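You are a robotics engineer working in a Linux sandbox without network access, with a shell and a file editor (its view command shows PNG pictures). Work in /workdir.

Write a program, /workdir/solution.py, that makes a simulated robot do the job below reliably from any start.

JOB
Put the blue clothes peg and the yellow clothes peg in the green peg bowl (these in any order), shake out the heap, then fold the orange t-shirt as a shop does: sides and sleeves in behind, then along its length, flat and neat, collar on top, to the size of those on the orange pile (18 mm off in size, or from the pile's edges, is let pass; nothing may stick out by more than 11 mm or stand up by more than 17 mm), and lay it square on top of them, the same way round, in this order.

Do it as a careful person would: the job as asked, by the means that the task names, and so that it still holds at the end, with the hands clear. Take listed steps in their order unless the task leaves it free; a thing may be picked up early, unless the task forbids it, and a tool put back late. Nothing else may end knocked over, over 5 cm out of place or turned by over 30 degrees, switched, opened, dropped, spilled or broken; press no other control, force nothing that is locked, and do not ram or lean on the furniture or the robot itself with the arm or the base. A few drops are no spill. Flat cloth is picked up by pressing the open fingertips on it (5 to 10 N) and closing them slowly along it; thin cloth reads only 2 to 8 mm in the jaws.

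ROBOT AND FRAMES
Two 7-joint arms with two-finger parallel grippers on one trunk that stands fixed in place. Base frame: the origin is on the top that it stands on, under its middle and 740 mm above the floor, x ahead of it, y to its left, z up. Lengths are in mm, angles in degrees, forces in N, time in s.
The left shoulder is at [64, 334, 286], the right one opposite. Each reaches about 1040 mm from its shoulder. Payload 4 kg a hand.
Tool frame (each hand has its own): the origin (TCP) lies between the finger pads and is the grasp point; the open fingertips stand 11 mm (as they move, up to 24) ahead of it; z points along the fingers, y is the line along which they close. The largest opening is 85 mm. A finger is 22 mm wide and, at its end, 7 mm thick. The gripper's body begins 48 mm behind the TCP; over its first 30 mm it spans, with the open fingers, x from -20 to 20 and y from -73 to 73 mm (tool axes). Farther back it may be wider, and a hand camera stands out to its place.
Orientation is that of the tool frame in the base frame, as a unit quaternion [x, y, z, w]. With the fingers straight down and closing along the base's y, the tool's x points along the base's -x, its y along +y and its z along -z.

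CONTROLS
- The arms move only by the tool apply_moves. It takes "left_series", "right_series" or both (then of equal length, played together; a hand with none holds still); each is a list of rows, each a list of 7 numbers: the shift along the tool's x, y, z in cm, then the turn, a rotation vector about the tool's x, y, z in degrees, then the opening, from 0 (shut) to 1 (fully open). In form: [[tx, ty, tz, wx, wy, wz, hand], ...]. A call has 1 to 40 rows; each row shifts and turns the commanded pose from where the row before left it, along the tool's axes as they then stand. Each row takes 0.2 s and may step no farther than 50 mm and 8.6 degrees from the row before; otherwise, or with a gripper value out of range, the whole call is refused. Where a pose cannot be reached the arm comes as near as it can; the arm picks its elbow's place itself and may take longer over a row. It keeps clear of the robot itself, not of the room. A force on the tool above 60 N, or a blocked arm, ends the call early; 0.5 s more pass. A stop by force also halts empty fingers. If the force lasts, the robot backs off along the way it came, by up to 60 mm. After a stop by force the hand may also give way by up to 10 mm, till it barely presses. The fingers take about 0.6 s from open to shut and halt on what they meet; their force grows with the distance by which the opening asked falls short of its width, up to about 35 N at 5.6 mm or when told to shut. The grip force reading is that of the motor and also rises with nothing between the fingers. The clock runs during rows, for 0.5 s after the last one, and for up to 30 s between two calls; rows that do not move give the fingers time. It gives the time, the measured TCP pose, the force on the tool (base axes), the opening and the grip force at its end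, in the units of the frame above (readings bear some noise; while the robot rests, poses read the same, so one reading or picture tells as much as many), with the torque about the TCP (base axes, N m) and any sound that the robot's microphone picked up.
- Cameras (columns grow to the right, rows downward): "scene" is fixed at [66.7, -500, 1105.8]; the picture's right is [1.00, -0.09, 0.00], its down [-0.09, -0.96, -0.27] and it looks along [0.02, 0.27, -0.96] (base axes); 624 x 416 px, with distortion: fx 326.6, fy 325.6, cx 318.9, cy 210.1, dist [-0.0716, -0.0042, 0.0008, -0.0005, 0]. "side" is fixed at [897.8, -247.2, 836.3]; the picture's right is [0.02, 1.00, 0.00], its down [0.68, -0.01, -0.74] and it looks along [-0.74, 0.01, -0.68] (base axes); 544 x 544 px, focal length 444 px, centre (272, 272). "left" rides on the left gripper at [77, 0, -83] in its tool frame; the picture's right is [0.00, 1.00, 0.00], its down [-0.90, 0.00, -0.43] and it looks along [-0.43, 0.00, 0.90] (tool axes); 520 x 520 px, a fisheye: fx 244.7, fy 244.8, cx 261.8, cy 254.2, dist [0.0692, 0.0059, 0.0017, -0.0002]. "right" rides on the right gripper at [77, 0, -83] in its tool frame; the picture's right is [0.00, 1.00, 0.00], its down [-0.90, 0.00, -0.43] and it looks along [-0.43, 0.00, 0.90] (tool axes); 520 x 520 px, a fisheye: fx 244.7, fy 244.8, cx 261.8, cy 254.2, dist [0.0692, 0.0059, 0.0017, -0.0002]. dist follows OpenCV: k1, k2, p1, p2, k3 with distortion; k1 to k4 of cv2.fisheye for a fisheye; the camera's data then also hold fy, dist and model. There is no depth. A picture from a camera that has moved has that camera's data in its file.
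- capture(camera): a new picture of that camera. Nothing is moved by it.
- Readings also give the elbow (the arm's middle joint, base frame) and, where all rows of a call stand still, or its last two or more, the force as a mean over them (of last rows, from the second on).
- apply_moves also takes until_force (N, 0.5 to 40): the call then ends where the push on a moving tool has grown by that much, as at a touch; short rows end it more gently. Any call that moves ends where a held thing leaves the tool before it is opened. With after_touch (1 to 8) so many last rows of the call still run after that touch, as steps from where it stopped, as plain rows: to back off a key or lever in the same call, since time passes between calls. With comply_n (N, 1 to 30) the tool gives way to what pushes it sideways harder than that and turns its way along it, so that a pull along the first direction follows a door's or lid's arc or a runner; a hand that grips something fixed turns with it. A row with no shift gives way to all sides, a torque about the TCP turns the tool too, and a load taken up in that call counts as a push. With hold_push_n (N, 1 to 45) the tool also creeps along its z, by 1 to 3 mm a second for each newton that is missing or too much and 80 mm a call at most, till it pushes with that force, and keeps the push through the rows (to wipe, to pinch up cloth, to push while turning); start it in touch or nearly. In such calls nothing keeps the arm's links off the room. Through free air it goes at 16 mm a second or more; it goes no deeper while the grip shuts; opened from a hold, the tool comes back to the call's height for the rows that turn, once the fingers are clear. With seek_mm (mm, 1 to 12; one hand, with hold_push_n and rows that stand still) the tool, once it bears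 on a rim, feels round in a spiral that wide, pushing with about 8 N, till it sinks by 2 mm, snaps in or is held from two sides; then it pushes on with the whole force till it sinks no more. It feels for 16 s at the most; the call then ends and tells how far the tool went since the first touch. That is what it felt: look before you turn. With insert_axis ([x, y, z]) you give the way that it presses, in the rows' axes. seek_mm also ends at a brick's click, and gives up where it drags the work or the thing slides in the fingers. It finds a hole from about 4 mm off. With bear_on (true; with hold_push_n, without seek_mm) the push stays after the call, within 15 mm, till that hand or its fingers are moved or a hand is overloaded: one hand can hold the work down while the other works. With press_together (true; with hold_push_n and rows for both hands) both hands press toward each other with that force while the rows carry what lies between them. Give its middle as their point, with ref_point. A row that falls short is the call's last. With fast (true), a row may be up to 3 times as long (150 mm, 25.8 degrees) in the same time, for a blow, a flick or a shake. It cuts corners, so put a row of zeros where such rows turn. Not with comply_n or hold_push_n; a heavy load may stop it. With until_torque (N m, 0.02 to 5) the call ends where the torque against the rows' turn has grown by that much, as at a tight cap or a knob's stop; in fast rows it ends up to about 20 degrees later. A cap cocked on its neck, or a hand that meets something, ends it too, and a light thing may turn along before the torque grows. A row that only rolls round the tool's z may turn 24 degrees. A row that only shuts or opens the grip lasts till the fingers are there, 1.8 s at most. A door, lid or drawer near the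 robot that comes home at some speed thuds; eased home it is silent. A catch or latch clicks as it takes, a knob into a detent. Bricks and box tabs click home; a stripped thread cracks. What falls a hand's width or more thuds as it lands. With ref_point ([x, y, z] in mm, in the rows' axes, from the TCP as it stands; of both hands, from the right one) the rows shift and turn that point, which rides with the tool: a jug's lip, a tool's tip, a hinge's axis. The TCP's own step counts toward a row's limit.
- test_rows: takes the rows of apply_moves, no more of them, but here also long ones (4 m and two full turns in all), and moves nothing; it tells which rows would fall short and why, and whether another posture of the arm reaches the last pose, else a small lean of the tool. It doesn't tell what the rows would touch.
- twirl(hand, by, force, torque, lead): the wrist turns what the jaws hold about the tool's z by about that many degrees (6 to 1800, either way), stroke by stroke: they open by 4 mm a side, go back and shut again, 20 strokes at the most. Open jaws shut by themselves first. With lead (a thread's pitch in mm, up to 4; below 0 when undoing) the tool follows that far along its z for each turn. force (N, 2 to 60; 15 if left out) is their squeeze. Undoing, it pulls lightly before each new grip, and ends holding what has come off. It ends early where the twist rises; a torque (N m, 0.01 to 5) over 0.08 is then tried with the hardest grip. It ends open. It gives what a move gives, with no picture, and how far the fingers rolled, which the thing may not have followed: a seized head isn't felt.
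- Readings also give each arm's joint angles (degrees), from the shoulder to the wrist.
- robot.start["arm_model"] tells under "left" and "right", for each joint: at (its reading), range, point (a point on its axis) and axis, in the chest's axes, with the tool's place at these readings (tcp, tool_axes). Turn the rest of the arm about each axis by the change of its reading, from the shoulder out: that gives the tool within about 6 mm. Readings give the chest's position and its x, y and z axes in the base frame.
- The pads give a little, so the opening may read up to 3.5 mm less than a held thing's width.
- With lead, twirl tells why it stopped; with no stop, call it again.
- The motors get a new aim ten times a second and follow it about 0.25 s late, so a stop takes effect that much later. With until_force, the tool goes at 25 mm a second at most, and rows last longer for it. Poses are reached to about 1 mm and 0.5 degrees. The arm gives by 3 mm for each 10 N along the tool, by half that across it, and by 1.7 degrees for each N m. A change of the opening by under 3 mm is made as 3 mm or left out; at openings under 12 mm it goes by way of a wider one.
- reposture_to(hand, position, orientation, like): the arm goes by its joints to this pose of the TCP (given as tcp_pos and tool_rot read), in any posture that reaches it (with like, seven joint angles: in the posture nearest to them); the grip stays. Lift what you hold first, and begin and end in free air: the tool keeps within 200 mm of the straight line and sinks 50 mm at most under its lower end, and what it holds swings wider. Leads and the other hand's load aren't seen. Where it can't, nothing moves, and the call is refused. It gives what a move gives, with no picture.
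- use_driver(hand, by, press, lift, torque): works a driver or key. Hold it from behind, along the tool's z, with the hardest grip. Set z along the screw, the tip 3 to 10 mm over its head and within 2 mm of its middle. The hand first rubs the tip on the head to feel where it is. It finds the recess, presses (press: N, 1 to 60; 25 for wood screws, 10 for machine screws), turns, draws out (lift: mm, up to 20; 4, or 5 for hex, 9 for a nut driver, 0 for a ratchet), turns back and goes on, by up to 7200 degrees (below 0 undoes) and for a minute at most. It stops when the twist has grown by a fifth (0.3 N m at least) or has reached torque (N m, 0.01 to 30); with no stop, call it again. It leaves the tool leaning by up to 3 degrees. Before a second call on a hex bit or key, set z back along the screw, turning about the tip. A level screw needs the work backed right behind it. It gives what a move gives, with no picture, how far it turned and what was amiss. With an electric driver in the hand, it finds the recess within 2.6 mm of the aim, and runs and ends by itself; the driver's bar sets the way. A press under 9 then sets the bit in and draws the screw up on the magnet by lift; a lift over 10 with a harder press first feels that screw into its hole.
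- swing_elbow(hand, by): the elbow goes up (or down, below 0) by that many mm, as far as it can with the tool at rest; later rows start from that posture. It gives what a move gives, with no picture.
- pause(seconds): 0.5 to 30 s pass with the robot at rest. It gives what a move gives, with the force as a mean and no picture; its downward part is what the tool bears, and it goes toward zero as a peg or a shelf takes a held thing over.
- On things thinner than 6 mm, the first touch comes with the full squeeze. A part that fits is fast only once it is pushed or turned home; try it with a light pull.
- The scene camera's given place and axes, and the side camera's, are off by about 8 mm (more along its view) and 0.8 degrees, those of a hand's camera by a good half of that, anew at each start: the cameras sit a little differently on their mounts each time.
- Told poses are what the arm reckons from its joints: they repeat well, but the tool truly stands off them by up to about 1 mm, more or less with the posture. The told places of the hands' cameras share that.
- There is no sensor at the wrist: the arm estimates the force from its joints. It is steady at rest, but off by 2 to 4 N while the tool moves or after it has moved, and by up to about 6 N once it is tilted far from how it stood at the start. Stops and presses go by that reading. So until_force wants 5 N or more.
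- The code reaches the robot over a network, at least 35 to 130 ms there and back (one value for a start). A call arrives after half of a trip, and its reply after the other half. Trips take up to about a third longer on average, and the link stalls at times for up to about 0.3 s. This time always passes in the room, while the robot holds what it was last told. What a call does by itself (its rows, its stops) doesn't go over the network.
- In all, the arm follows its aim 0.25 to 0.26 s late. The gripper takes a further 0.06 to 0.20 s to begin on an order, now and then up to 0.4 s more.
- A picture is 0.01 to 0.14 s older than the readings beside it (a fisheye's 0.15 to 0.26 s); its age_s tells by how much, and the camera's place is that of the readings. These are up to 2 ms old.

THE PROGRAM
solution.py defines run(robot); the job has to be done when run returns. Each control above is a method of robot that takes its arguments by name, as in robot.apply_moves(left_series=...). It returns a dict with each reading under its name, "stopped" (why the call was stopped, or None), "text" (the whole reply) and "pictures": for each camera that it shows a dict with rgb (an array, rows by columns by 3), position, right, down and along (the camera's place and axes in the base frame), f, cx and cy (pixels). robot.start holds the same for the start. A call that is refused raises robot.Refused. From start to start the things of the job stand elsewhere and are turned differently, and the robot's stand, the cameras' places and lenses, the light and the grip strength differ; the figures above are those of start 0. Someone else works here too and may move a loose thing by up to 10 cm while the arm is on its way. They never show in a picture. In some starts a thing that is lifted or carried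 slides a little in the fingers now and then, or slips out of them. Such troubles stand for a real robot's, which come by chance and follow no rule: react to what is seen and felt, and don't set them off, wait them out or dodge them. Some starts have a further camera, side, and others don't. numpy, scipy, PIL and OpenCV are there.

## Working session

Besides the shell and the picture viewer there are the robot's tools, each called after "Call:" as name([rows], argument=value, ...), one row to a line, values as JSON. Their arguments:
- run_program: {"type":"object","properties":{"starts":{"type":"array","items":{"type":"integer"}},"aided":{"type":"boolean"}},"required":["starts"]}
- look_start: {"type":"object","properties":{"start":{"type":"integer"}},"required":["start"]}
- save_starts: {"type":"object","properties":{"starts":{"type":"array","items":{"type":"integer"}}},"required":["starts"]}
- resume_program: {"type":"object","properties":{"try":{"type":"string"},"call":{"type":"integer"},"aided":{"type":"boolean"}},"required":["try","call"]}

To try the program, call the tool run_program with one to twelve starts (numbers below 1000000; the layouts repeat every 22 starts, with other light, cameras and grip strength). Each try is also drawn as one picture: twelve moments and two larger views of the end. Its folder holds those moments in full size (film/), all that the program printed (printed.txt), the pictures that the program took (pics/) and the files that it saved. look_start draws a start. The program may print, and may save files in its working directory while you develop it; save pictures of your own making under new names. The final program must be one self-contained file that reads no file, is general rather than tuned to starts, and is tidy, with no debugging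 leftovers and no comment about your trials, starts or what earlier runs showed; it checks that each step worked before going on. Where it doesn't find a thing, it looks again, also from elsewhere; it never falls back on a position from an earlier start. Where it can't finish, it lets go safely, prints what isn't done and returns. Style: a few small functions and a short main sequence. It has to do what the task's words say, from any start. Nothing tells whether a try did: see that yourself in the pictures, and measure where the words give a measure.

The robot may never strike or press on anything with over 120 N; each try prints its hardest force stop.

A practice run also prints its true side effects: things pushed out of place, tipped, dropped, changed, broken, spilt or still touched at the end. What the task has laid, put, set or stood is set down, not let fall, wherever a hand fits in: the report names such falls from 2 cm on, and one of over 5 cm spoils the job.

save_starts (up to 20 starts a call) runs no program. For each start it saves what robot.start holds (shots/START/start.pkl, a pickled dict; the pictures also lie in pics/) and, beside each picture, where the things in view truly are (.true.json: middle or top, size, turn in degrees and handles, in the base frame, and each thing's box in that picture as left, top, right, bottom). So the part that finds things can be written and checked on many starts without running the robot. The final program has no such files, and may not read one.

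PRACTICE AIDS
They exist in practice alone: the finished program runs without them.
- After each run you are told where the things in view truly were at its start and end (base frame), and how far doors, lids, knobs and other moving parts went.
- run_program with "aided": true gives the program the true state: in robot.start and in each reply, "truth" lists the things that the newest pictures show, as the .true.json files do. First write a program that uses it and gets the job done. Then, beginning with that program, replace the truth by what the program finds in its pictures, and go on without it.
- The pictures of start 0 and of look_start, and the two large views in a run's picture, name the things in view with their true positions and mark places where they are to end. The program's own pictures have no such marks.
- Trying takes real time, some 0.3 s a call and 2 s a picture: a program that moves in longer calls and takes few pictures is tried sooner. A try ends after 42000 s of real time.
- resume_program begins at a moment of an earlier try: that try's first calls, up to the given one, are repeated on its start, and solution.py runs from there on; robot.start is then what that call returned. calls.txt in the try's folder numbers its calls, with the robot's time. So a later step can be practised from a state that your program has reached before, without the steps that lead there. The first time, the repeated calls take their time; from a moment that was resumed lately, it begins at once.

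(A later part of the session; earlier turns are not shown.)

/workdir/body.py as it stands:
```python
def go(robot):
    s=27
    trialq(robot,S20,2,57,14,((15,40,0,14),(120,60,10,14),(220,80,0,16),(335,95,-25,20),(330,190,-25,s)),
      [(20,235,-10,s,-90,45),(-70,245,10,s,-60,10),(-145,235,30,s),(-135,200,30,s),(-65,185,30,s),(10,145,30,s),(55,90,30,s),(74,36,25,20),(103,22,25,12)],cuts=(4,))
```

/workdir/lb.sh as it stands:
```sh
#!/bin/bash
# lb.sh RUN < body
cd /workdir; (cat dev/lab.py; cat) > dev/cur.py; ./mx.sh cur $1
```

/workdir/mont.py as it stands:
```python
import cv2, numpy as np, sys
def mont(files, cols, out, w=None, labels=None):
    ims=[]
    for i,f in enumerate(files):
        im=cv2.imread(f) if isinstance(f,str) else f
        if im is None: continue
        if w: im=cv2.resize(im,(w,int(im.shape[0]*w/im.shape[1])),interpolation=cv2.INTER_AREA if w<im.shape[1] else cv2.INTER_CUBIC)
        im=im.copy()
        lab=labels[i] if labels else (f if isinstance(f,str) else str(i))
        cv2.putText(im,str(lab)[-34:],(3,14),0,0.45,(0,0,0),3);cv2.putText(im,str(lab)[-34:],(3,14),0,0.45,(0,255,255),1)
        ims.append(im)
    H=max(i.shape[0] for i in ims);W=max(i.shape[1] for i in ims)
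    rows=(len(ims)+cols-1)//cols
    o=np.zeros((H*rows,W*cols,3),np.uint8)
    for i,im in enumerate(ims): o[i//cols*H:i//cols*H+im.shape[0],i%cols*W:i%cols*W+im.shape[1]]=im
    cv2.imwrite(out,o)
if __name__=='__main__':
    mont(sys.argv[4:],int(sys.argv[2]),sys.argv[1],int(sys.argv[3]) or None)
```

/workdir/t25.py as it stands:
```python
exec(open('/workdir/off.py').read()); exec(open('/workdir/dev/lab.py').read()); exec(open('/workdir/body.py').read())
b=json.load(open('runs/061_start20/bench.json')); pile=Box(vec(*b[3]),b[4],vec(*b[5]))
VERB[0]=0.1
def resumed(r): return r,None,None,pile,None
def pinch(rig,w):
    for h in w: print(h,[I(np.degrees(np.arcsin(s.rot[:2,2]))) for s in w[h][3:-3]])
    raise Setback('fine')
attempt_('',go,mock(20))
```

```bash
cd /workdir && cat runs/075_start20/printed.txt | tail; cat runs/075_start20/log.txt | tail -20; cat runs/075_start20/calls.txt | tail -12; cat rs.sh lt.sh
```

```text
      T [[373,205,58],[296,285,55],[332,212,137],[324,262,134]] neck [316,199,70] open 0.09 top 307.0 C[[422,173],[308,329],[231,279],[351,135]]
Traceback (most recent call last):
  File "solution.py", line 1280, in run
    try: f(robot)
         ~^^^^^^^
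  File "solution.py", line 1478, in go
    trialq(robot,S20,2,57,14,((15,40,0,14),(120,60,10,14),(220,80,0,16),(335,95,-25,20),(330,190,-25,s)),
    ~~~~~~^^^^^^^^^^^^^^^^^^^^^^^^^^^^^^^^^^^^^^^^^^^^^^^^^^^^^^^^^^^^^^^^^^^^^^^^^^^^^^^^^^^^^^^^^^^^^^^
  File "solution.py", line 1472, in trialq
    carry(rig,part(ways,a,b),pace if a else 48)
    ~~~~~^^^^^^^^^^^^^^^^^^^^^^^^^^^^^^^^^^^^^^
  File "solution.py", line 864, in carry
    rig.go(ways, pace)
    ~~~~~~^^^^^^^^^^^^
  File "solution.py", line 236, in go
    raise Setback(self.state["stopped"] or "a move fell short")
<run_path>.Setback: stopped in row 12 (left hand): the arm was blocked (upper arm on something outside); the commanded pose is now the measured one

210 386.6 s capture
211 386.8 s capture
212 390.9 s apply_moves
213 395.1 s apply_moves
214 397.2 s apply_moves
215 398.2 s apply_moves
216 398.9 s apply_moves
217 399.7 s apply_moves
218 401.1 s apply_moves
219 405.2 s apply_moves
220 405.2 s capture
221 409.2 s apply_moves
#!/bin/bash
cd /workdir; rm -f pics/t.png; r=$(ls -d runs/* | tail -1); echo $r; date; grep -v "plan \|captu\|pause\|TRUE\|,400\] o\|,399\] o" $r/log.txt | sed 's/ q\[[^]]*\]//g; s/ open [0-9.]*//' | cut -c1-190 | tail -${1:-30}; python3 mont.py pics/t.png ${2:-4} 350 $(ls $r/s[0-9]*.png $r/end*.png 2>/dev/null)
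#!/bin/bash
cd /workdir; ./py t25.py; (cat body.py; echo "run=guarded(go)") | ./lb.sh ${1:-061_start20}
```

View /workdir/runs/075_start20/film.png

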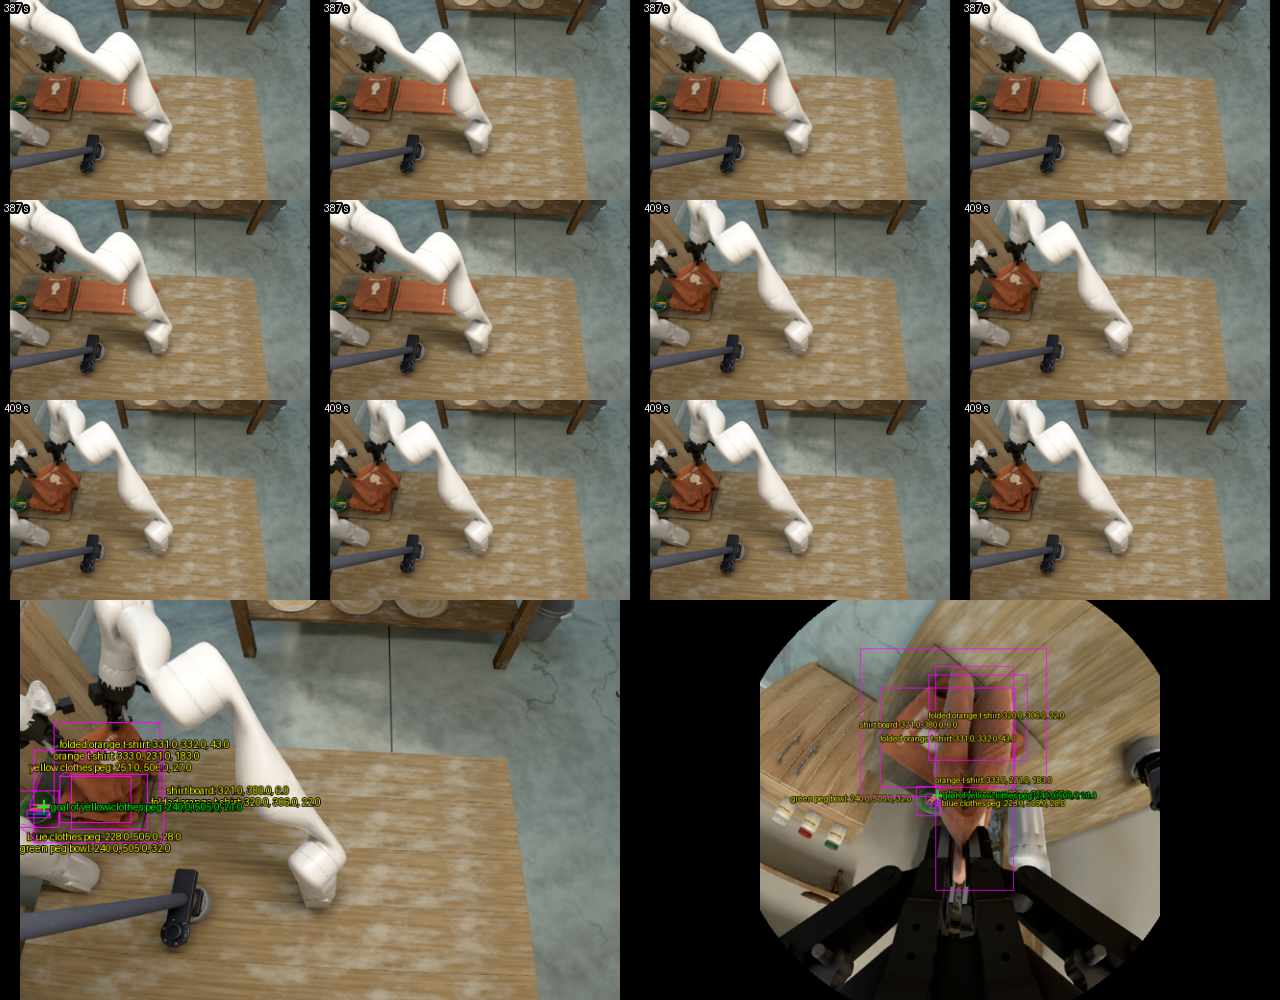

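```bash
cd /workdir && grep -v "^      T" runs/075_start20/log.txt | cut -c1-330 | head -40
```

```text
   plan left room 0.60 way [] of 2 cpu 0.24
   plan right room 0.18 way [] of 2 cpu 0.28
   plan left room 0.18 way [] of 2 cpu 0.28
   plan right room 0.18 way [] of 2 cpu 0.27
   plan left room 1.00 way [] of 2 cpu 0.21
   plan right room -10.24 way [] of 2 cpu 0.27
1 [391|4] apply   R[392,-62,191] o50.0 F[0,1,0] q[41,31,13,89,-14,73,-25]
2 [395|8] apply   L[269,-58,190] o50.0 F[-3,1,1] q[44,27,-38,104,37,57,-99]
3 [397|9] apply   L[267,-60,91] o50.0 F[-1,-1,0] q[49,36,-32,110,48,45,-112] R[392,-62,91] o50.0 F[-1,0,1] q[40,39,11,96,-16,59,-21]
4 [398|15] apply   L[267,-59,30] o50.0 F[0,0,1] q[54,43,-25,112,56,37,-120] R[392,-60,30] o50.0 F[0,1,1] q[39,45,9,98,-19,50,-19]
5 [399|28] apply   L[267,-59,28] o50.0 F[-1,-2,3] q[54,43,-25,113,56,36,-120] R[392,-60,26] o50.0 F[0,0,5] q[39,46,9,98,-19,50,-19]
6 [400|41] apply   L[267,-60,27] o50.4 F[-1,-1,5] q[54,43,-25,113,56,36,-120] R[392,-60,26] o50.0 F[-1,0,8] q[39,46,9,98,-19,50,-19]
7 [401|67] apply   L[267,-61,30] o7.6 F[1,0,9] q[54,43,-24,113,57,36,-121] R[393,-59,29] o7.6 F[0,0,8] q[39,46,9,98,-19,50,-19]
8 [405|137] apply   L[269,264,114] o6.9 F[1,-2,1] q[30,30,-37,138,50,59,-102] R[399,264,112] o7.1 F[0,-1,-3] q[46,59,-2,55,-33,66,-29]
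9 [405|139] captu side 
10 [409|198] apply  stopped in row 12 (left hand): the arm was blocked (upper arm on something outside); the c L[295,274,306] o6.4 F[-2,-1,1] q[54,-17,33,119,7,70,27] R[373,176,305] o6.9 F[1,1,-2] q[51,32,12,70,-36,73,-80]
Traceback (most recent call last):
  File "solution.py", line 1280, in run
    try: f(robot)
         ~^^^^^^^
  File "solution.py", line 1478, in go
    trialq(robot,S20,2,57,14,((15,40,0,14),(120,60,10,14),(220,80,0,16),(335,95,-25,20),(330,190,-25,s)),
    ~~~~~~^^^^^^^^^^^^^^^^^^^^^^^^^^^^^^^^^^^^^^^^^^^^^^^^^^^^^^^^^^^^^^^^^^^^^^^^^^^^^^^^^^^^^^^^^^^^^^^
  File "solution.py", line 1472, in trialq
    carry(rig,part(ways,a,b),pace if a else 48)
    ~~~~~^^^^^^^^^^^^^^^^^^^^^^^^^^^^^^^^^^^^^^
  File "solution.py", line 864, in carry
    rig.go(ways, pace)
    ~~~~~~^^^^^^^^^^^^
  File "solution.py", line 236, in go
    raise Setback(self.state["stopped"] or "a move fell short")
<run_path>.Setback: stopped in row 12 (left hand): the arm was blocked (upper arm on something outside); the commanded pose is now the measured one
```

```bash
cd /workdir && ls runs/065_start20 && tail -12 runs/065_start20/solution.py 2>/dev/null; cat tl.py; for r in 062 063 064 065 066 067 068 074; do echo $r; python3 tl.py $(ls runs | grep ^$r); done; cat dev/all.py; cat mx.sh sm.sh sl.py
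```

```text
calls.txt
caps.jsonl
end1.png
film
film.png
log.txt
mounts.json
pics
printed.txt
s01.png
solution.py
table.json
texts.txt
    ways = pinch(rig, begin_bars(rig, [descent(grip, opening) + route + letting_go(route[-1], drift * toward(facing))]))
    marks=sorted({0,4,4+len(stages),*cuts})
    for a,b in zip(marks,marks[1:]):
        carry(rig,part(ways,a,b),pace if a>4 else 44)
        if b in cuts: side(rig)
    rig.go(part(ways, -3))
    def see(name):
        V=eyes.look_at(pile.middle); p=spy.things['folded orange t-shirt']; sheet(V,Box(vec(*p['centre']),p['yaw']-90,None),76,name); metrics()
    see('end1')
    if after: after(rig,pile); see('end2')
@guarded
def run(robot): trial(robot,S20,3,54,12,[(-150,250,30,30,55),(-140,200,30,30,55),(-65,190,30,30,55),(10,150,30,30,55),(55,95,30,28,55),(74,36,25,22,56),(104,22,25,12,57)],cuts=(4,))
import sys,re,json,numpy as np
for r in sys.argv[1:]:
    print(r); hands=None
    for l in open(f'/workdir/runs/{r}/log.txt'):
        m=re.search(r'L(\[\S+\]) o(\S+) .*R(\[\S+\]) o(\S+)',l)
        if m: hands=np.array(json.loads(m[1])),np.array(json.loads(m[3])); o=m[2]+'/'+m[4]; t=l.split()[1]
        m=re.match(r'\s+T (\S+) neck (\S+) open \S+ top (\S+) C(\S+)',l)
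        if m and hands is not None and float(o.split('/')[0])<12:
            c,n=np.array(json.loads(m[1])),np.array(json.loads(m[2])); mid=(hands[0]+hands[1])/2; u=hands[0]-hands[1]; u=u/np.linalg.norm(u); f=np.cross(u,[0,0,1])
            g=lambda p:'(%4d %4d %4d)'%((p-mid)@u,(p-mid)@f,p[2])
            print(t[:5],o,'z%3d'%mid[2],'hem',g(c[0]),g(c[1]),'tips',g(c[2]),g(c[3]),'neck',g(n),'overlap %d'%((c[3]-c[2])@u))
        if 'METRIC' in l or 'RELIEF' in l: print(l.strip())
062
062_start20
063
063_start20
[403| 6.9/7.1 z 29 hem ( -48  223    2) (  42  220    1) tips ( -39 -105   10) (  49 -121    2) neck (  -6 -210    2) overlap 89
[404| 6.9/6.9 z109 hem ( -45  190    2) (  48  189    2) tips ( -41  -72   13) (  44  -88    1) neck (  -6 -178    2) overlap 86
[406| 6.9/6.9 z285 hem ( -67   10   33) (  56   19   41) tips ( -10   -5  131) (  11   18  107) neck (  -6  -13   49) overlap 22
[409| 6.9/6.4 z332 hem ( -72  -22   80) (  50  -10   86) tips ( -18  -22  182) (   9    2  152) neck (  -7  -35   99) overlap 28
[413| 6.9/6.4 z292 hem ( -77  -24   59) (  47  -10   57) tips ( -24   -8  147) (   2   20  117) neck (  -8   -2   63) overlap 26
[415| 6.9/6.4 z228 hem ( -78  -86   58) (  52  -77   61) tips ( -18  -46   91) (   8  -44   67) neck (  -3  -89   55) overlap 26
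[416| 6.9/6.4 z164 hem ( -79 -129   60) (  52 -123   61) tips ( -21  -80   79) (   8  -91   66) neck (  -4 -135   56) overlap 29
[418| 6.9/6.4 z 91 hem ( -83 -188   59) (  53 -182   61) tips ( -20 -127   77) (  10 -147   70) neck (   0 -190   57) overlap 30
RELIEF [43, 72, 80, 91, 94] [-46, -90]
METRIC  fold [[116, -102], [126, 88]] w 190 loose [[-86, -119], [-91, 105]] w 223 hem [[-79, -83], [-70, 53]] neck [-79, -1] top 96.0
064
064_start20
[402| 6.4/7.1 z 29 hem ( -43  220    2) (  42  217    1) tips ( -42 -106   11) (  46 -124    2) neck ( -11 -213    2) overlap 89
[407| 6.0/6.9 z327 hem ( -45  -20   83) (  58  -12   79) tips ( -18  -20  175) (   7    3  151) neck ( -12  -35   94) overlap 26
[410| 6.0/6.9 z269 hem ( -51  -14   25) (  48  -39   26) tips ( -21  -19  120) (   7   -2   95) neck ( -13  -32   38) overlap 29
[412| 6.0/6.9 z218 hem ( -52 -155   48) (  72 -164   50) tips ( -21  -85   91) (   9  -91   69) neck ( -10 -155   50) overlap 31
[414| 6.0/6.9 z162 hem ( -56 -196   54) (  70 -204   63) tips ( -23 -114   71) (   6 -130   58) neck ( -12 -197   57) overlap 29
[416| 6.0/6.9 z104 hem ( -55 -215   55) (  71 -222   64) tips ( -21 -131   71) (   7 -149   58) neck ( -11 -214   58) overlap 29
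[417| 6.0/6.9 z 90 hem ( -50 -224   63) (  74 -227   71) tips ( -19 -138   70) (  11 -158   58) neck (  -6 -221   61) overlap 30
RELIEF [60, 68, 72, 76, 78] [92, 78]
METRIC  fold [[122, -103], [121, 95]] w 198 loose [[-105, -108], [-105, 102]] w 210 hem [[-107, -52], [-107, 73]] neck [-103, -8] top 84.0
065
065_start20
[402| 7.1/6.4 z 29 hem ( -48  221    2) (  43  218    1) tips ( -39 -107   10) (  49 -123    2) neck (  -6 -212    2) overlap 89
[407| 6.0/6.0 z325 hem ( -21   -5   82) (  36    8   85) tips ( -13  -19  183) (   0   14  150) neck (  -5  -21   97) overlap 12
[407| 6.0/6.0 z325 hem ( -23    0   82) (  33    7   85) tips ( -14  -17  183) (  -3   17  150) neck (  -7  -19   97) overlap 10
[414| 6.4/6.0 z 90 hem ( -36 -223   66) (  41 -221   68) tips ( -24 -128   78) (  -3 -161   62) neck (  -8 -220   63) overlap 20
RELIEF [67, 72, 78, 85, 88] [38, -54]
METRIC  fold [[119, -105], [121, 91]] w 196 loose [[-90, -116], [-95, 97]] w 213 hem [[-109, -38], [-105, 41]] neck [-105, -9] top 87.0
066
066_start22
[302| 6.7/4.8 z 28 hem ( 173   20   31) (  13   15   43) tips (-228    0    2) ( -51  -58    3) neck (-194   75    2) overlap 177
[306| 6.0/4.1 z422 hem ( 160   21  395) (  10   15  359) tips (-228    6  398) ( 109  -33   60) neck (-144   -2  171) overlap 337
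[307| 6.0/4.1 z421 hem ( 175   13  400) (  84   68  265) tips (-246    6  398) ( 108  -22   66) neck (-147    1  175) overlap 355
[309| 6.0/4.1 z423 hem ( 167   15  399) (  86   75  258) tips (-238    6  399) ( 107  -24   64) neck (-146    2  174) overlap 346
[312| 6.0/4.1 z424 hem ( 169   17  394) (  88   83  244) tips (-238    5  399) (  99   -4   45) neck (-149   23  172) overlap 338
[313| 6.0/4.1 z353 hem ( 168   17  322) (  89   70  167) tips (-238    7  328) ( 101   -1    2) neck (-150   14  101) overlap 339
[316| 6.0/4.1 z 43 hem ( 171    7   29) (  81  169   19) tips (-236    0   17) ( 105  270    2) neck (-151  226    3) overlap 342
[434| 4.8/4.8 z 27 hem ( 256    0   34) (  31  -49    2) tips (-268    9    2) ( -37    1    1) neck (-199   79   27) overlap 230
[436| 4.3/4.3 z421 hem ( 256   -1  426) (  11   14  231) tips (-268   15  398) (  73   22   80) neck (-164   11  222) overlap 342
[439| 4.3/4.3 z422 hem ( 285   -2  427) (  37  -10  242) tips (-297   16  398) (  79   10  108) neck (-166    5  231) overlap 377
[440| 4.3/4.3 z423 hem ( 277   -1  429) (  34   -2  235) tips (-289   15  399) (  78    8   98) neck (-166    5  227) overlap 368
[442| 4.3/4.3 z423 hem ( 278   -1  429) (  32    2  229) tips (-290   15  399) (  81  -19   98) neck (-168    8  225) overlap 371
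[443| 4.3/4.3 z354 hem ( 276   -2  359) (  33  -15  160) tips (-289   17  330) (  85   12   24) neck (-166    0  157) overlap 374
[447| 4.3/4.3 z 43 hem ( 279    0   49) (  33  124    1) tips (-291    8   15) (  81  298    7) neck (-168  167    2) overlap 372
[474| 3.1/4.3 z 27 hem ( 179 -358   33) (  92  -97    2) tips (-222    1    1) ( 234    0    9) neck ( -33   66    2) overlap 456
[477| 3.1/4.1 z492 hem ( 173    0   90) (-154    9  111) tips (-224    9  466) ( 234    7  476) neck ( -26   40  377) overlap 459
[480| 3.1/4.1 z491 hem ( 170   -4  112) (-150   -3  130) tips (-254   10  466) ( 268    7  475) neck ( -19   43  424) overlap 522
[481| 3.1/4.1 z493 hem ( 171   -4  106) (-151   -2  122) tips (-247   10  467) ( 260    7  477) neck ( -19   36  406) overlap 508
[483| 3.1/4.1 z492 hem ( 167   50  108) (-155   34  124) tips (-247   10  467) ( 260    7  477) neck ( -19   40  408) overlap 507
[484| 3.1/4.1 z424 hem ( 171    8   36) (-153   -2   51) tips (-245    9  398) ( 260    5  409) neck ( -18   35  334) overlap 505
[487| 2.9/4.1 z 43 hem ( 175  249    2) (-156  251    2) tips (-243    1   16) ( 259    0   26) neck ( -18   24    6) overlap 502
[517| 4.1/3.1 z 26 hem ( 166    6    2) (-161    1    2) tips (-241 -226   15) ( 243 -221    8) neck ( -26 -209    6) overlap 485
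[521| 3.1/3.1 z534 hem ( 164   -3  507) (-166   -1  518) tips (-189  -24  150) ( 164   31  152) neck ( -14  -37   77) overlap 353
[523| 3.1/3.1 z534 hem ( 182   -3  505) (-184   -1  519) tips (-192   -1  155) ( 179   10  150) neck ( -12  -22   83) overlap 372
[524| 3.1/3.1 z537 hem ( 175   -3  512) (-178   -1  518) tips (-191   -6  151) ( 173   20  157) neck ( -12  -21   82) overlap 364
[527| 3.1/3.1 z536 hem ( 175   -3  512) (-177    0  517) tips (-186  -32  150) ( 163  -35  153) neck ( -11  -42   82) overlap 350
[529| 3.1/3.1 z361 hem ( 177   -8  336) (-174  -11  341) tips (-181  -70  -15) ( 150  -54    1) neck (  -1 -161    2) overlap 332
[532| 3.1/3.1 z 35 hem ( 182    6   14) (-169    1   13) tips (-174 -338  -92) ( 152 -334    1) neck (  -5 -436    2) overlap 327
[567| 3.6/0.0 z 29 hem (-176  -11    2) ( 174   -1    6) tips ( 187  334 -104) (-137  354    1) neck (  34  443    2) overlap -325
[574| 3.6/0.0 z536 hem (  95   34  206) ( 165   -9  518) tips ( 218   15  137) ( 134  -15    1) neck ( 190   -1   50) overlap -83
[574| 3.6/0.0 z536 hem (  86   27  206) ( 165   -9  518) tips ( 222    5  137) ( 134  -15    1) neck ( 192  -15   50) overlap -87
[574| 3.6/0.0 z536 hem (  89   29  206) ( 165   -9  518) tips ( 221    2  137) ( 134  -15    1) neck ( 191  -19   50) overlap -86
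[574| 3.6/0.0 z536 hem ( -64    6  322) (   8  -34  632) tips (  72  -27  254) (  -4  -42   93) neck (  41  -40  166) overlap -77
[574| 3.6/0.0 z536 hem ( -32  -24  164) (   5 -129  460) tips (  49  -49   87) ( -69 -264    4) neck (  55 -104   18) overlap -119
[574| 3.6/0.0 z536 hem (  -5   -2    2) (  11  215   17) tips (  59  -81    4) ( -72 -261    3) neck (  45  -93   14) overlap -132
[574| 3.6/0.0 z536 hem (  -5   -2    2) (   6  216   19) tips (  59  -81    3) ( -72 -261    3) neck (  45  -93   14) overlap -132
[574| 3.6/0.0 z536 hem (  -5   -2    2) (   8  215    9) tips (  59  -81    3) ( -72 -261    3) neck (  45  -93   14) overlap -132
[574| 3.6/0.0 z536 hem (  -5   -2    2) (   9  216    7) tips (  59  -81    4) ( -72 -261    3) neck (  45  -93   14) overlap -132
[574| 3.6/0.0 z536 hem (  -5   -2    2) (   8  217    8) tips (  59  -81    4) ( -72 -261    3) neck (  45  -93   14) overlap -132
[574| 3.6/0.0 z536 hem (  -5   -2    2) (   8  217    8) tips (  59  -81    4) ( -72 -261    3) neck (  45  -93   14) overlap -132
[574| 3.6/0.0 z536 hem (  -6    0    2) (  11  209   11) tips (  58  -78    6) ( -72 -260    3) neck (  45  -93   14) overlap -131
[574| 3.6/0.0 z536 hem (  13 -295  302) (   0 -259  632) tips ( -84 -290  299) ( -52 -305  108) neck ( -27 -372  206) overlap 31
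[574| 3.6/0.0 z536 hem (  25 -303  305) (   0 -258  632) tips ( -86 -237  299) ( -11 -258   99) neck ( -64 -292  195) overlap 74
[574| 3.6/0.0 z536 hem (  32 -306  138) (  -3 -355  461) tips ( -65 -273  126) ( -24 -371    1) neck ( -15 -338   25) overlap 40
[574| 3.6/0.0 z536 hem (  26    9    2) (   7  213   22) tips ( -68  -63    4) (  27 -254    5) neck (  27 -208   19) overlap 95
[574| 3.6/0.0 z536 hem (  26    9    2) (   7  204   29) tips ( -68  -63    4) (  27 -254    5) neck (  27 -208   19) overlap 95
[662| 7.7/4.3 z 27 hem (  19    4    2) ( 218    4   31) tips ( -43  107    4) (-245   16    1) neck (-201   29   19) overlap -202
[666| 7.2/4.1 z422 hem (  63  -21  169) ( 222    4  428) tips (  -7   14  190) (-232   17  383) neck (-203   17  396) overlap -225
[668| 7.2/4.1 z422 hem (  55    0  194) ( 251    4  429) tips (   9   41  232) (-260   18  384) neck (-214   17  404) overlap -270
[669| 7.2/4.1 z423 hem (  57    5  186) ( 245    6  429) tips (   7   33  220) (-254   17  385) neck (-210   16  403) overlap -261
[671| 7.2/4.1 z423 hem (  59  -58  199) ( 244    5  429) tips (   6   -5  218) (-254   17  385) neck (-211   15  402) overlap -261
[672| 7.2/4.1 z354 hem (  58   44  117) ( 243    5  360) tips (   6   55  147) (-253   18  315) neck (-210   17  332) overlap -260
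[675| 7.2/4.1 z 42 hem (  52  171   10) ( 244    6   47) tips (   5  174    4) (-251    7    1) neck (-211   18   30) overlap -257
[701| 3.1/6.0 z 27 hem ( 198   -9   12) ( 212 -248   43) tips ( 160    0    8) (-131    3    8) neck (-110    4   27) overlap -291
[705| 3.1/5.5 z489 hem (-164   16  136) ( 151  -26   92) tips ( 160    9  473) (-134    9  472) neck (-111    8  482) overlap -295
[707| 3.1/5.5 z489 hem (-179   42  133) ( 151  -10   97) tips ( 191    8  471) (-163   10  471) neck (-121    3  489) overlap -355
[709| 3.1/5.5 z492 hem (-180   42  136) ( 149  -10   98) tips ( 183    9  476) (-156   10  475) neck (-116    1  491) overlap -340
[711| 3.1/5.5 z492 hem (-187   73  139) ( 143   52  100) tips ( 181    8  476) (-156   10  474) neck (-117    1  490) overlap -338
[712| 3.1/5.5 z423 hem (-185   62   69) ( 143   17   26) tips ( 183    7  406) (-154    9  405) neck (-115    1  421) overlap -338
[716| 3.1/5.5 z 43 hem (-188  278   12) ( 138  228    2) tips ( 188    0   25) (-154    2   30) neck (-116    5   42) overlap -343
[781| 4.8/4.3 z 27 hem (-158   35   17) (-249    6    1) tips ( -30   64    1) ( 173   71    9) neck ( 210   34    5) overlap 204
[784| 4.3/3.6 z423 hem (-125   40  187) (-256   16  391) tips (  27   33  129) ( 238   37  319) neck ( 226   11  343) overlap 211
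[786| 4.3/3.6 z422 hem (-110   21  207) (-284   16  390) tips (  17   12  163) ( 247   20  315) neck ( 235   11  347) overlap 230
[787| 4.3/3.6 z423 hem (-114   19  195) (-276   16  391) tips (  17    4  151) ( 249   24  317) neck ( 231    8  346) overlap 232
[790| 4.3/3.6 z423 hem (-117  -19  195) (-276   16  391) tips (  20  -88  176) ( 253   11  315) neck ( 232    1  345) overlap 233
[792| 4.3/3.6 z353 hem (-117   17  123) (-277   17  322) tips (  19    0   81) ( 252   24  245) neck ( 232    9  275) overlap 233
[795| 4.3/3.6 z 43 hem (-126  180    2) (-274    7    9) tips (  17  217    6) ( 248   75   12) neck ( 234   35    2) overlap 230
[821| 2.9/5.3 z 28 hem (  41   73    2) (-168    7    1) tips ( 184    2    1) ( 270 -238   12) neck ( 232 -259    2) overlap 86
[824| 2.9/4.8 z491 hem (  28   51  334) (-168   12  464) tips ( 185   12  468) (  85  -48  114) neck ( 193  -20  200) overlap -100
[827| 2.9/4.8 z492 hem (-263   65  203) (-212   13  464) tips ( 228   11  468) (  25   -2   21) neck ( 171    6  215) overlap -202
[828| 2.9/4.8 z492 hem (-281   39  204) (-205   12  465) tips ( 221   11  467) (  22    0   10) neck ( 180   11  207) overlap -198
[831| 2.9/4.8 z492 hem (-271   69  207) (-205   13  465) tips ( 221   11  468) (  26   27   10) neck ( 180   11  208) overlap -194
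[832| 2.9/4.8 z422 hem (-277   45  135) (-203   12  395) tips ( 222   10  400) (  17    7    6) neck ( 184    5  138) overlap -205
[835| 2.9/4.8 z 42 hem (-273  178    2) (-197    4   13) tips ( 224    2   19) (  21  278    5) neck ( 190  198    2) overlap -203
[949| 11.5/3.6 z 27 hem ( 236  -12    1) (  53   31    2) tips (-259    0   16) (-103  106   20) neck (-160   67    5) overlap 155
[952| 4.8/3.1 z422 hem ( 232    0  391) (  82   22  191) tips (-259    1  414) ( 117   86   94) neck (-138   27  159) overlap 376
[954| 4.8/3.1 z422 hem ( 251    1  390) (  81    7  205) tips (-279    1  414) ( 125   37   95) neck (-138   12  169) overlap 404
[955| 4.8/3.1 z422 hem ( 243    2  391) (  83    8  195) tips (-271    2  415) ( 125   38   88) neck (-138   13  165) overlap 396
[957| 4.8/3.1 z423 hem ( 245    2  391) (  78    8  186) tips (-270    3  415) ( 121   74   89) neck (-136   14  165) overlap 391
< truncated lines 152-360 >
...3 [69, 73, 77, 86, 94, 95] [269, 401, 95]
METRIC  fold [[114, -102], [120, 98]] w 200 loose [[-110, -100], [-105, 111]] w 211 hem [[-115, -49], [-108, 79]] neck [-104, 5] top 93.0
RELIEF 1037 [67, 73, 77, 85, 91, 94] [401, 396, 94]
METRIC  fold [[114, -101], [120, 100]] w 201 loose [[-110, -99], [-100, 111]] w 210 hem [[-115, -48], [-108, 79]] neck [-105, 6] top 88.0
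RELIEF 1035 [52, 73, 77, 85, 88, 88] [365, 221, 88]
METRIC  fold [[114, -101], [122, 101]] w 202 loose [[-110, -99], [-101, 110]] w 209 hem [[-114, -48], [-107, 81]] neck [-103, 7] top 88.0
066_start30
[198| 6.4/4.0 z 26 hem (-266    1    6) ( -69   40    1) tips ( 235   -1    9) (-118  -11    1) neck (  29    1    3) overlap -353
[200| 6.0/4.0 z420 hem (-265    5  402) (  -3   56  185) tips ( 235    3  403) ( -97   11   57) neck ( 160    4  164) overlap -332
[203| 6.0/4.0 z421 hem (-308    5  403) ( -11   24  228) tips ( 276    2  403) ( -99    9   96) neck ( 160    1  184) overlap -375
[204| 6.0/4.0 z423 hem (-302    6  405) ( -10   27  222) tips ( 269    4  407) ( -98    8   88) neck ( 163    3  181) overlap -367
[206| 6.0/4.0 z423 hem (-301    6  404) (  -9   26  219) tips ( 269    4  406) ( -88   31   89) neck ( 161  -21  181) overlap -358
[207| 6.0/4.0 z354 hem (-300    7  335) (  -8   29  149) tips ( 268    4  337) (-100    3   16) neck ( 163    8  109) overlap -369
[210| 6.0/4.0 z 42 hem (-302    0   21) ( -10  169   16) tips ( 270    0   26) (-102  285    1) neck ( 164  198    2) overlap -373
[233| 4.8/3.6 z 27 hem (-188 -280    4) ( -93   -7   16) tips ( 238    0    9) (-248    0    8) neck (  15  114    4) overlap -486
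[236| 4.4/3.2 z492 hem (-120   -3  106) ( 208  -43  173) tips ( 237    6  475) (-250    6  475) neck (  11   13  350) overlap -487
[239| 4.4/3.2 z492 hem (-126    5  145) ( 197    0  191) tips ( 272    7  476) (-285    5  474) neck (   7   15  401) overlap -557
[240| 4.4/3.2 z493 hem (-126    7  139) ( 198   -1  184) tips ( 266    6  475) (-278    5  476) neck (   8   16  393) overlap -544
[242| 4.4/3.2 z493 hem (-124   34  140) ( 198    2  184) tips ( 266    6  476) (-278    5  476) neck (   8   18  391) overlap -544
[243| 4.4/3.2 z423 hem (-126   20   66) ( 199   -7  112) tips ( 265    4  406) (-275    6  406) neck (   8   18  318) overlap -540
[246| 4.4/3.2 z 42 hem (-125  242    2) ( 194  168    2) tips ( 266    0   24) (-276    0   22) neck (  10    7    6) overlap -543
[274| 3.2/3.6 z 26 hem (-170    1    4) ( 167    0    3) tips ( 225 -132    9) (-261 -250    1) neck (   0 -181    6) overlap -486
[277| 3.2/3.2 z536 hem (-172   -1  523) ( 162   -9  513) tips ( 195    3  159) (-142   69  140) neck (   6   -2   62) overlap -338
[279| 3.2/3.2 z537 hem (-190   -1  523) ( 180  -10  513) tips ( 187   19  162) (-174   13  133) neck (   6    0   66) overlap -362
[280| 3.2/3.2 z536 hem (-183   -1  522) ( 173   -9  515) tips ( 189   17  162) (-171   33  132) neck (   6   -6   64) overlap -360
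[282| 3.2/3.2 z536 hem (-183   -1  522) ( 173  -10  514) tips ( 179  -21  155) (-160  -22  129) neck (   6  -42   64) overlap -340
[284| 3.2/3.2 z360 hem (-180  -10  343) ( 175  -13  340) tips ( 182  -61    7) (-156  -88    1) neck (  18 -168    2) overlap -339
[287| 3.2/3.2 z 36 hem (-175    0   15) ( 179    0   17) tips ( 186 -324    7) (-160 -355    3) neck (  10 -446    2) overlap -347
[314| 4.0/4.0 z 27 hem ( 239   62    4) ( 216 -253    3) tips (-127 -258    7) (-140   83    1) neck (-239  -60    2) overlap -13
[318| 4.0/4.0 z 30 hem ( 242  -55    2) ( 220 -259    8) tips (-127 -269    6) (-121 -133    1) neck (-241  -62    2) overlap 5
[349| 4.0/3.2 z 27 hem ( 231  129    2) ( 221  -60   11) tips (-128 -101    7) (-128   30    1) neck (-249   81    2) overlap 0
[353| 4.0/2.8 z 31 hem ( 229  135    2) ( 221   51    1) tips (-142  128   11) (-138  104   14) neck (-249   83    2) overlap 3
[398| 6.0/6.4 z 30 hem ( -55  226    2) (  40  214    2) tips ( -45 -108   10) ( -21 -106   14) neck (   0 -216    2) overlap 23
[404| 4.8/4.8 z327 hem ( -57   -7   70) (  47    2   83) tips (  -8  -20  151) (  -1  -13  161) neck (   2  -30   84) overlap 6
[404| 4.8/4.8 z327 hem ( -58   -5   70) (  47    1   83) tips (  -8  -21  151) (  -1  -14  160) neck (   2  -31   84) overlap 6
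[410| 4.8/5.2 z 91 hem ( -65 -233   62) (  54 -220   64) tips (  -6 -160   65) (   8 -137   73) neck (  10 -226   59) overlap 15
RELIEF 1103 [66, 75, 78, 84, 93, 112] [233, 391, 112]
METRIC  fold [[112, -97], [122, 91]] w 188 loose [[-116, -104], [-106, 109]] w 213 hem [[-121, -65], [-107, 56]] neck [-114, 11] top 98.0
RELIEF 1138 [64, 73, 78, 81, 85, 96] [389, 217, 96]
METRIC  fold [[112, -97], [122, 91]] w 188 loose [[-117, -104], [-105, 111]] w 215 hem [[-121, -65], [-107, 56]] neck [-114, 11] top 87.0
RELIEF 709 [64, 75, 79, 81, 84, 84] [310, 267, 84]
METRIC  fold [[112, -97], [122, 91]] w 188 loose [[-117, -104], [-105, 111]] w 215 hem [[-121, -65], [-107, 56]] neck [-114, 11] top 87.0
[606| 6.4/4.0 z 28 hem ( -69  -16   16) (-233    0    9) tips (-183  111   19) ( 206    2   26) neck ( -25   16   50) overlap 389
[610| 6.4/4.0 z418 hem ( -66  -16  171) (-230    5  394) tips ( -98   45   45) ( 212    1  419) neck ( 157   46  168) overlap 310
[614| 6.4/4.0 z418 hem ( -44   -4  233) (-304    5  394) tips (-103    1   92) ( 286    1  419) neck ( 160   14  193) overlap 389
[615| 6.4/4.0 z423 hem ( -43   -3  230) (-296    5  400) tips (-102    4   88) ( 279    2  423) neck ( 161   13  192) overlap 381
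[618| 6.4/4.0 z423 hem ( -45   -5  225) (-296    6  399) tips (-104  -11   85) ( 278    3  423) neck ( 160   13  192) overlap 382
[618| 6.4/4.0 z354 hem ( -45   -3  155) (-297    5  331) tips (-104   11   18) ( 277    2  353) neck ( 159   19  122) overlap 382
[621| 6.4/4.0 z 41 hem ( -44  130    2) (-294    0   15) tips (-106  270    1) ( 279    2   41) neck ( 159  199    2) overlap 385
[641| 4.0/4.4 z 26 hem ( -97  -59    2) (-171 -312    2) tips (-234    0    1) ( 240    0   21) neck (   6  124    2) overlap 475
[644| 3.6/4.4 z492 hem ( 125   24  112) (-202   24  119) tips (-236    7  467) ( 240    1  488) neck (   1   64  354) overlap 477
[647| 3.6/4.4 z491 hem ( 125   11  139) (-193    5  139) tips (-274    7  467) ( 278    2  487) neck (   1   30  399) overlap 553
[648| 3.6/4.4 z493 hem ( 129   11  131) (-194    4  134) tips (-266    7  469) ( 271    1  488) neck (   1   25  387) overlap 537
[650| 3.6/4.4 z494 hem ( 133   28  132) (-190   55  139) tips (-266    8  469) ( 270    2  489) neck (   1   22  386) overlap 537
[652| 3.6/4.4 z422 hem ( 132   12   57) (-196   14   63) tips (-265    6  399) ( 269    1  418) neck (   1   23  314) overlap 534
[655| 3.6/4.4 z 44 hem ( 136  262    2) (-197  255    3) tips (-264    0   18) ( 271    0   39) neck (   6   26    6) overlap 535
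[683| 3.6/3.2 z 26 hem ( 167    0    3) (-172    0    9) tips (-230 -236    1) ( 281 -226   15) neck (  29 -203    6) overlap 512
[686| 3.6/3.2 z537 hem ( 164  -10  514) (-172   -2  528) tips (-200   38  149) ( 147   12  133) neck (  -2   -5   70) overlap 348
[688| 3.6/3.2 z537 hem ( 186   -9  514) (-194   -1  529) tips (-204   35  158) ( 160   19  137) neck (  -3  -13   79) overlap 364
[689| 3.6/3.2 z537 hem ( 180   -9  515) (-188   -2  528) tips (-212   20  151) ( 155   24  137) neck (   0  -16   75) overlap 368
[692| 3.6/3.2 z537 hem ( 179   -9  516) (-187   -1  528) tips (-189  -16  143) ( 146  -19  134) neck (  -3  -51   76) overlap 336
[694| 3.6/3.2 z360 hem ( 182  -13  340) (-186  -10  346) tips (-170  -49  -14) ( 153  -81    1) neck (  -2 -175    2) overlap 324
[697| 3.6/3.2 z 36 hem ( 186    0   17) (-182    0   19) tips (-166 -325  -13) ( 164 -355    3) neck (   6 -443    2) overlap 330
[728| 3.2/3.2 z 29 hem (-175    0    2) ( 180   -4   11) tips ( 168  316  -22) (-163  358    3) neck (   6  437    2) overlap -332
[734| 3.2/2.8 z536 hem (-184   -4  517) ( 177   -9  521) tips ( 191  -66  142) (-174   -9  129) neck (   6   -6   65) overlap -366
[736| 3.2/2.8 z536 hem (-193   -4  518) ( 188   -9  520) tips ( 198  -29  139) (-176   -3  132) neck (   8  -10   70) overlap -374
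[737| 3.2/2.8 z537 hem (-188   -4  516) ( 180   -9  523) tips ( 195  -37  142) (-179   -4  127) neck (   6    2   67) overlap -374
[740| 3.2/2.8 z537 hem (-188   -4  516) ( 180   -9  523) tips ( 196  -75  147) (-194  -53  132) neck (   4  -37   67) overlap -391
[742| 3.2/2.8 z361 hem (-183  -14  339) ( 183  -11  348) tips ( 195 -109   14) (-205  -83  -28) neck (   4 -153    2) overlap -400
[745| 3.2/2.8 z 35 hem (-178    0    6) ( 185   -2   24) tips ( 273 -336    8) (-176 -335  -87) neck (   9 -432    2) overlap -450
[773| 7.2/4.4 z 27 hem ( 197   70   14) ( 175 -249   17) tips (-144 -337    9) (-133  112  -72) neck (-227  -64    2) overlap 11
[776| 3.2/4.0 z 32 hem ( 192  -10    1) ( 228 -237   24) tips (-139 -334    9) (-141 -135    1) neck (-229  -64    2) overlap -1
[807| 3.6/3.6 z 27 hem ( 171  169    3) ( 217  -23   18) tips (-158 -145    9) (-154   34    1) neck (-243   83    2) overlap 4
[811| 3.6/3.6 z 31 hem ( 173  173    4) ( 219   10    2) tips (-153  130    5) (-147   88   14) neck (-244   86    2) overlap 5
[853| 6.8/4.4 z 30 hem ( -87  174    6) (  64  223    2) tips ( -37 -126    6) (   3 -119   14) neck (  10 -214    2) overlap 40
[858| 6.0/4.4 z329 hem ( -73  -42   96) (  80   -4   78) tips ( -19  -12  158) (   8    4  151) neck (   1  -22   92) overlap 27
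[858| 6.0/4.4 z329 hem ( -73  -33   95) (  80  -10   78) tips ( -19   -7  158) (   7    8  151) neck (   1  -18   92) overlap 26
[865| 6.0/4.4 z 92 hem ( -72 -208   91) (  92 -227   66) tips (  -9 -155   64) (  13 -161   59) neck (   9 -222   60) overlap 22
RELIEF 1143 [62, 68, 75, 86, 96, 98] [231, 223, 98]
METRIC  fold [[110, -94], [121, 101]] w 195 loose [[-96, -102], [-106, 120]] w 222 hem [[-97, -68], [-111, 97]] neck [-109, 14] top 96.0
RELIEF 1133 [62, 68, 75, 86, 90, 90] [393, 219, 90]
METRIC  fold [[109, -94], [121, 101]] w 195 loose [[-97, -101], [-106, 120]] w 221 hem [[-97, -71], [-111, 97]] neck [-109, 15] top 90.0
RELIEF 1137 [62, 68, 75, 84, 86, 87] [430, 218, 87]
METRIC  fold [[109, -96], [121, 101]] w 197 loose [[-97, -101], [-106, 120]] w 221 hem [[-96, -73], [-111, 97]] neck [-109, 15] top 87.0
066_start37
067
068
074
074_start20
[401| 6.9/8.4 z 29 hem ( -45  225    2) (  43  219    2) tips ( -40 -105   10) (  47 -121    2) neck (  -8 -210    2) overlap 88
[405| 6.4/6.9 z111 hem ( -37  -88    1) (  41  -95    2) tips ( -33  -79   59) (  50  -90   43) neck (   0 -169    2) overlap 84
[406| 6.4/6.9 z209 hem ( -41 -104   10) (  42  -94   21) tips ( -39  -37   98) (  43  -50   81) neck (  -8 -101    9) overlap 82
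[409| 6.4/6.9 z326 hem ( -34  -13   73) (  42  -10   81) tips ( -36  -15  189) (  23   -6  154) neck ( -15  -27   92) overlap 60
[413| 6.0/6.4 z331 hem ( -36  -10   73) (  36  -17   84) tips ( -33  -23  193) (   9   -8  151) neck ( -16  -28   99) overlap 43
[418| 6.0/6.9 z 90 hem ( -35 -235   63) (  50 -228   66) tips ( -27 -128   71) (   7 -164   60) neck ( -11 -218   61) overlap 35
RELIEF [62, 68, 73, 78, 92] [98, 84]
METRIC  fold [[115, -95], [120, 94]] w 189 loose [[-121, -96], [-111, 104]] w 200 hem [[-123, -36], [-114, 50]] neck [-105, -12] top 87.0

def print(*a,**k):
    import builtins
    if 'file' in k: return builtins.print(*a,**k)
    builtins.print(*a); log('SETBACK',*a)
for _n in ('pat','clear_pile','push_board','take_peg','check_stack'): named(_n)
_relief=relief
NEND=[0]
def relief(views,box):
    p=_relief(views,box); log('RELIEF',len(p),I(np.percentile(p[:,2],[1,10,50,90,99,100])) if len(p) else '', I(p[p[:,2].argmax()]) if len(p) else '')
    NEND[0]+=1
    try: metrics(); close_two(views,f'end{NEND[0]}')
    except Exception: log(traceback.format_exc())
    return p
_mr=make_room
def make_room(rig,eyes,pile):
    keep(eyes); b,p=_mr(rig,eyes,pile); log('BENCH',I(b.hem),b.axis,b.far,'pile',B(p)); json.dump([b.hem.tolist(),b.axis,b.far,p.middle.tolist(),p.axis,p.size.tolist(),pile.middle.tolist()],open('bench.json','w')); return b,p
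_run=run
@guarded
def run(robot):
    spy=Spy(robot); SPY.append(spy); _run(spy); tell(spy)

def close_two(V,name):
    T=SPY[0].things; p=T['folded orange t-shirt']; b=Box(at(p['centre'],0),p['yaw']-90,vec(244,215)); t=T['orange t-shirt']
    a,c=np.meshgrid(np.arange(150,-150,-.8),np.arange(140,-140,-.8),indexing='ij'); P=b.point(a[...,None],c[...,None])+76*UP
    L,R=[cv2.remap(v.rgb,*v.pixels(P),cv2.INTER_CUBIC) for v in V[:2]]; R=R*L[100:250,165:185].mean((0,1))/R[100:250,165:185].mean((0,1))
    im=np.where((c>0)[...,None],L,R); im=np.ascontiguousarray((im+1.2*(im-cv2.GaussianBlur(im,(0,0),8))).clip(0,255).astype(np.uint8)[...,::-1])
    px=lambda a,c:(int((140-c)/.8),int((150-a)/.8))
    cv2.rectangle(im,px(122,107.5),px(-122,-107.5),(0,255,0),1)
    for q in t['corners']: cv2.circle(im,px(*b.local(vec(*q))),3,(255,0,0),-1)
    for q,l in zip(t['own_corners']+[t['neck']],'hHSsN'): u,w=px(*b.local(vec(*q))); cv2.putText(im,l,(u-5,w+5),0,.5,(0,0,0),2)
    cv2.putText(im,f"top {t['top_z']}",(5,370),0,.55,(0,0,0),2); cv2.imwrite(name+'.png',im)
#!/bin/bash
# mx.sh eN [run whose calibration to embed]
cd /workdir; (cat src/*.py dev/spy.py dev/util.py; [ -n "$2" ] && echo "MOUNTS=$(cat runs/$2/mounts.json)" && echo "TABLE=$(cat runs/$2/table.json)" && echo "BENCH=$(cat runs/$2/bench.json)"; cat dev/$1.py) > solution.py; python3 -m py_compile solution.py; date
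#!/bin/bash
cd /workdir; date; for r in runs/$1_*; do echo -n "== $r: "; grep "STEP\|SETB\|RELIEF\|METRIC\|Trace\|REFUSED" $r/log.txt | sed 's/STEP //; s/METRIC  //; s/, /,/g; s/by_a_corner/C/; s/by_the_end/E/; s/by_both_ends/D/; s/by_the_sleeves/S/; s/by_the_hem/H/; s/push_board/pb/; s/take_peg/peg/; s/lay_on_pile/lay/; s/check_stack//' | cut -c1-200 | tr '\n' ' '; echo; done; rm -f pics/t.png; python3 mont.py pics/t.png ${2:-6} ${3:-280} runs/$1_*/end*.png
import sys,re,glob,json,numpy as np
for r in sorted(sum([glob.glob(f'/workdir/runs/{a}*') for a in sys.argv[1:]],[])):
    L=open(r+'/log.txt').read().split('\n')
    def T(l):
        m=re.match(r'\s+T (\S+) neck (\S+) open \S+ top (\S+) C(\S+)',l); return [np.array(json.loads(g)) for g in m.groups()]
    for i,l in enumerate(L):
        if l=='STEP lay_on_pile':
            sh=[x for x in L[:i] if x.startswith('SHIRT')]; t0=T([x for x in L[:i] if ' T [' in x][-1])
            k=[j for j in range(i) if L[j]=='STEP tuck'][-2]; tf=T([x for x in L[:k] if ' T [' in x][-1])
            j=next(j for j in range(i+1,len(L)) if L[j].startswith('STEP')); seg=L[i:j]; t1=T([x for x in seg if ' T [' in x][-1])
            o=[re.findall(r' o(\d\.\d) ',x) for x in seg]; o=[x for x in o if len(x)==2]
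            c=t0[3]; c=c[np.argsort(c[:,1])]
            print(r[-7:],'flat',tf[0][2:,0]-tf[1][0],tf[0][2:,2],'strip',sh[-1].split('] ')[1].split('[')[1],'sh',np.sort(c[:2,0])-t0[1][0],'hemw',np.ptp(c[2:,0]),'tips2,1',(t0[0][2:,0]-t0[1][0])*[1,-1],'z',t0[0][2:,2],'top',t0[2],'->',(t1[0][2:,1]-t1[1][1])*[-1,1],'/'.join(o[0]),'/'.join(o[-1]))
```

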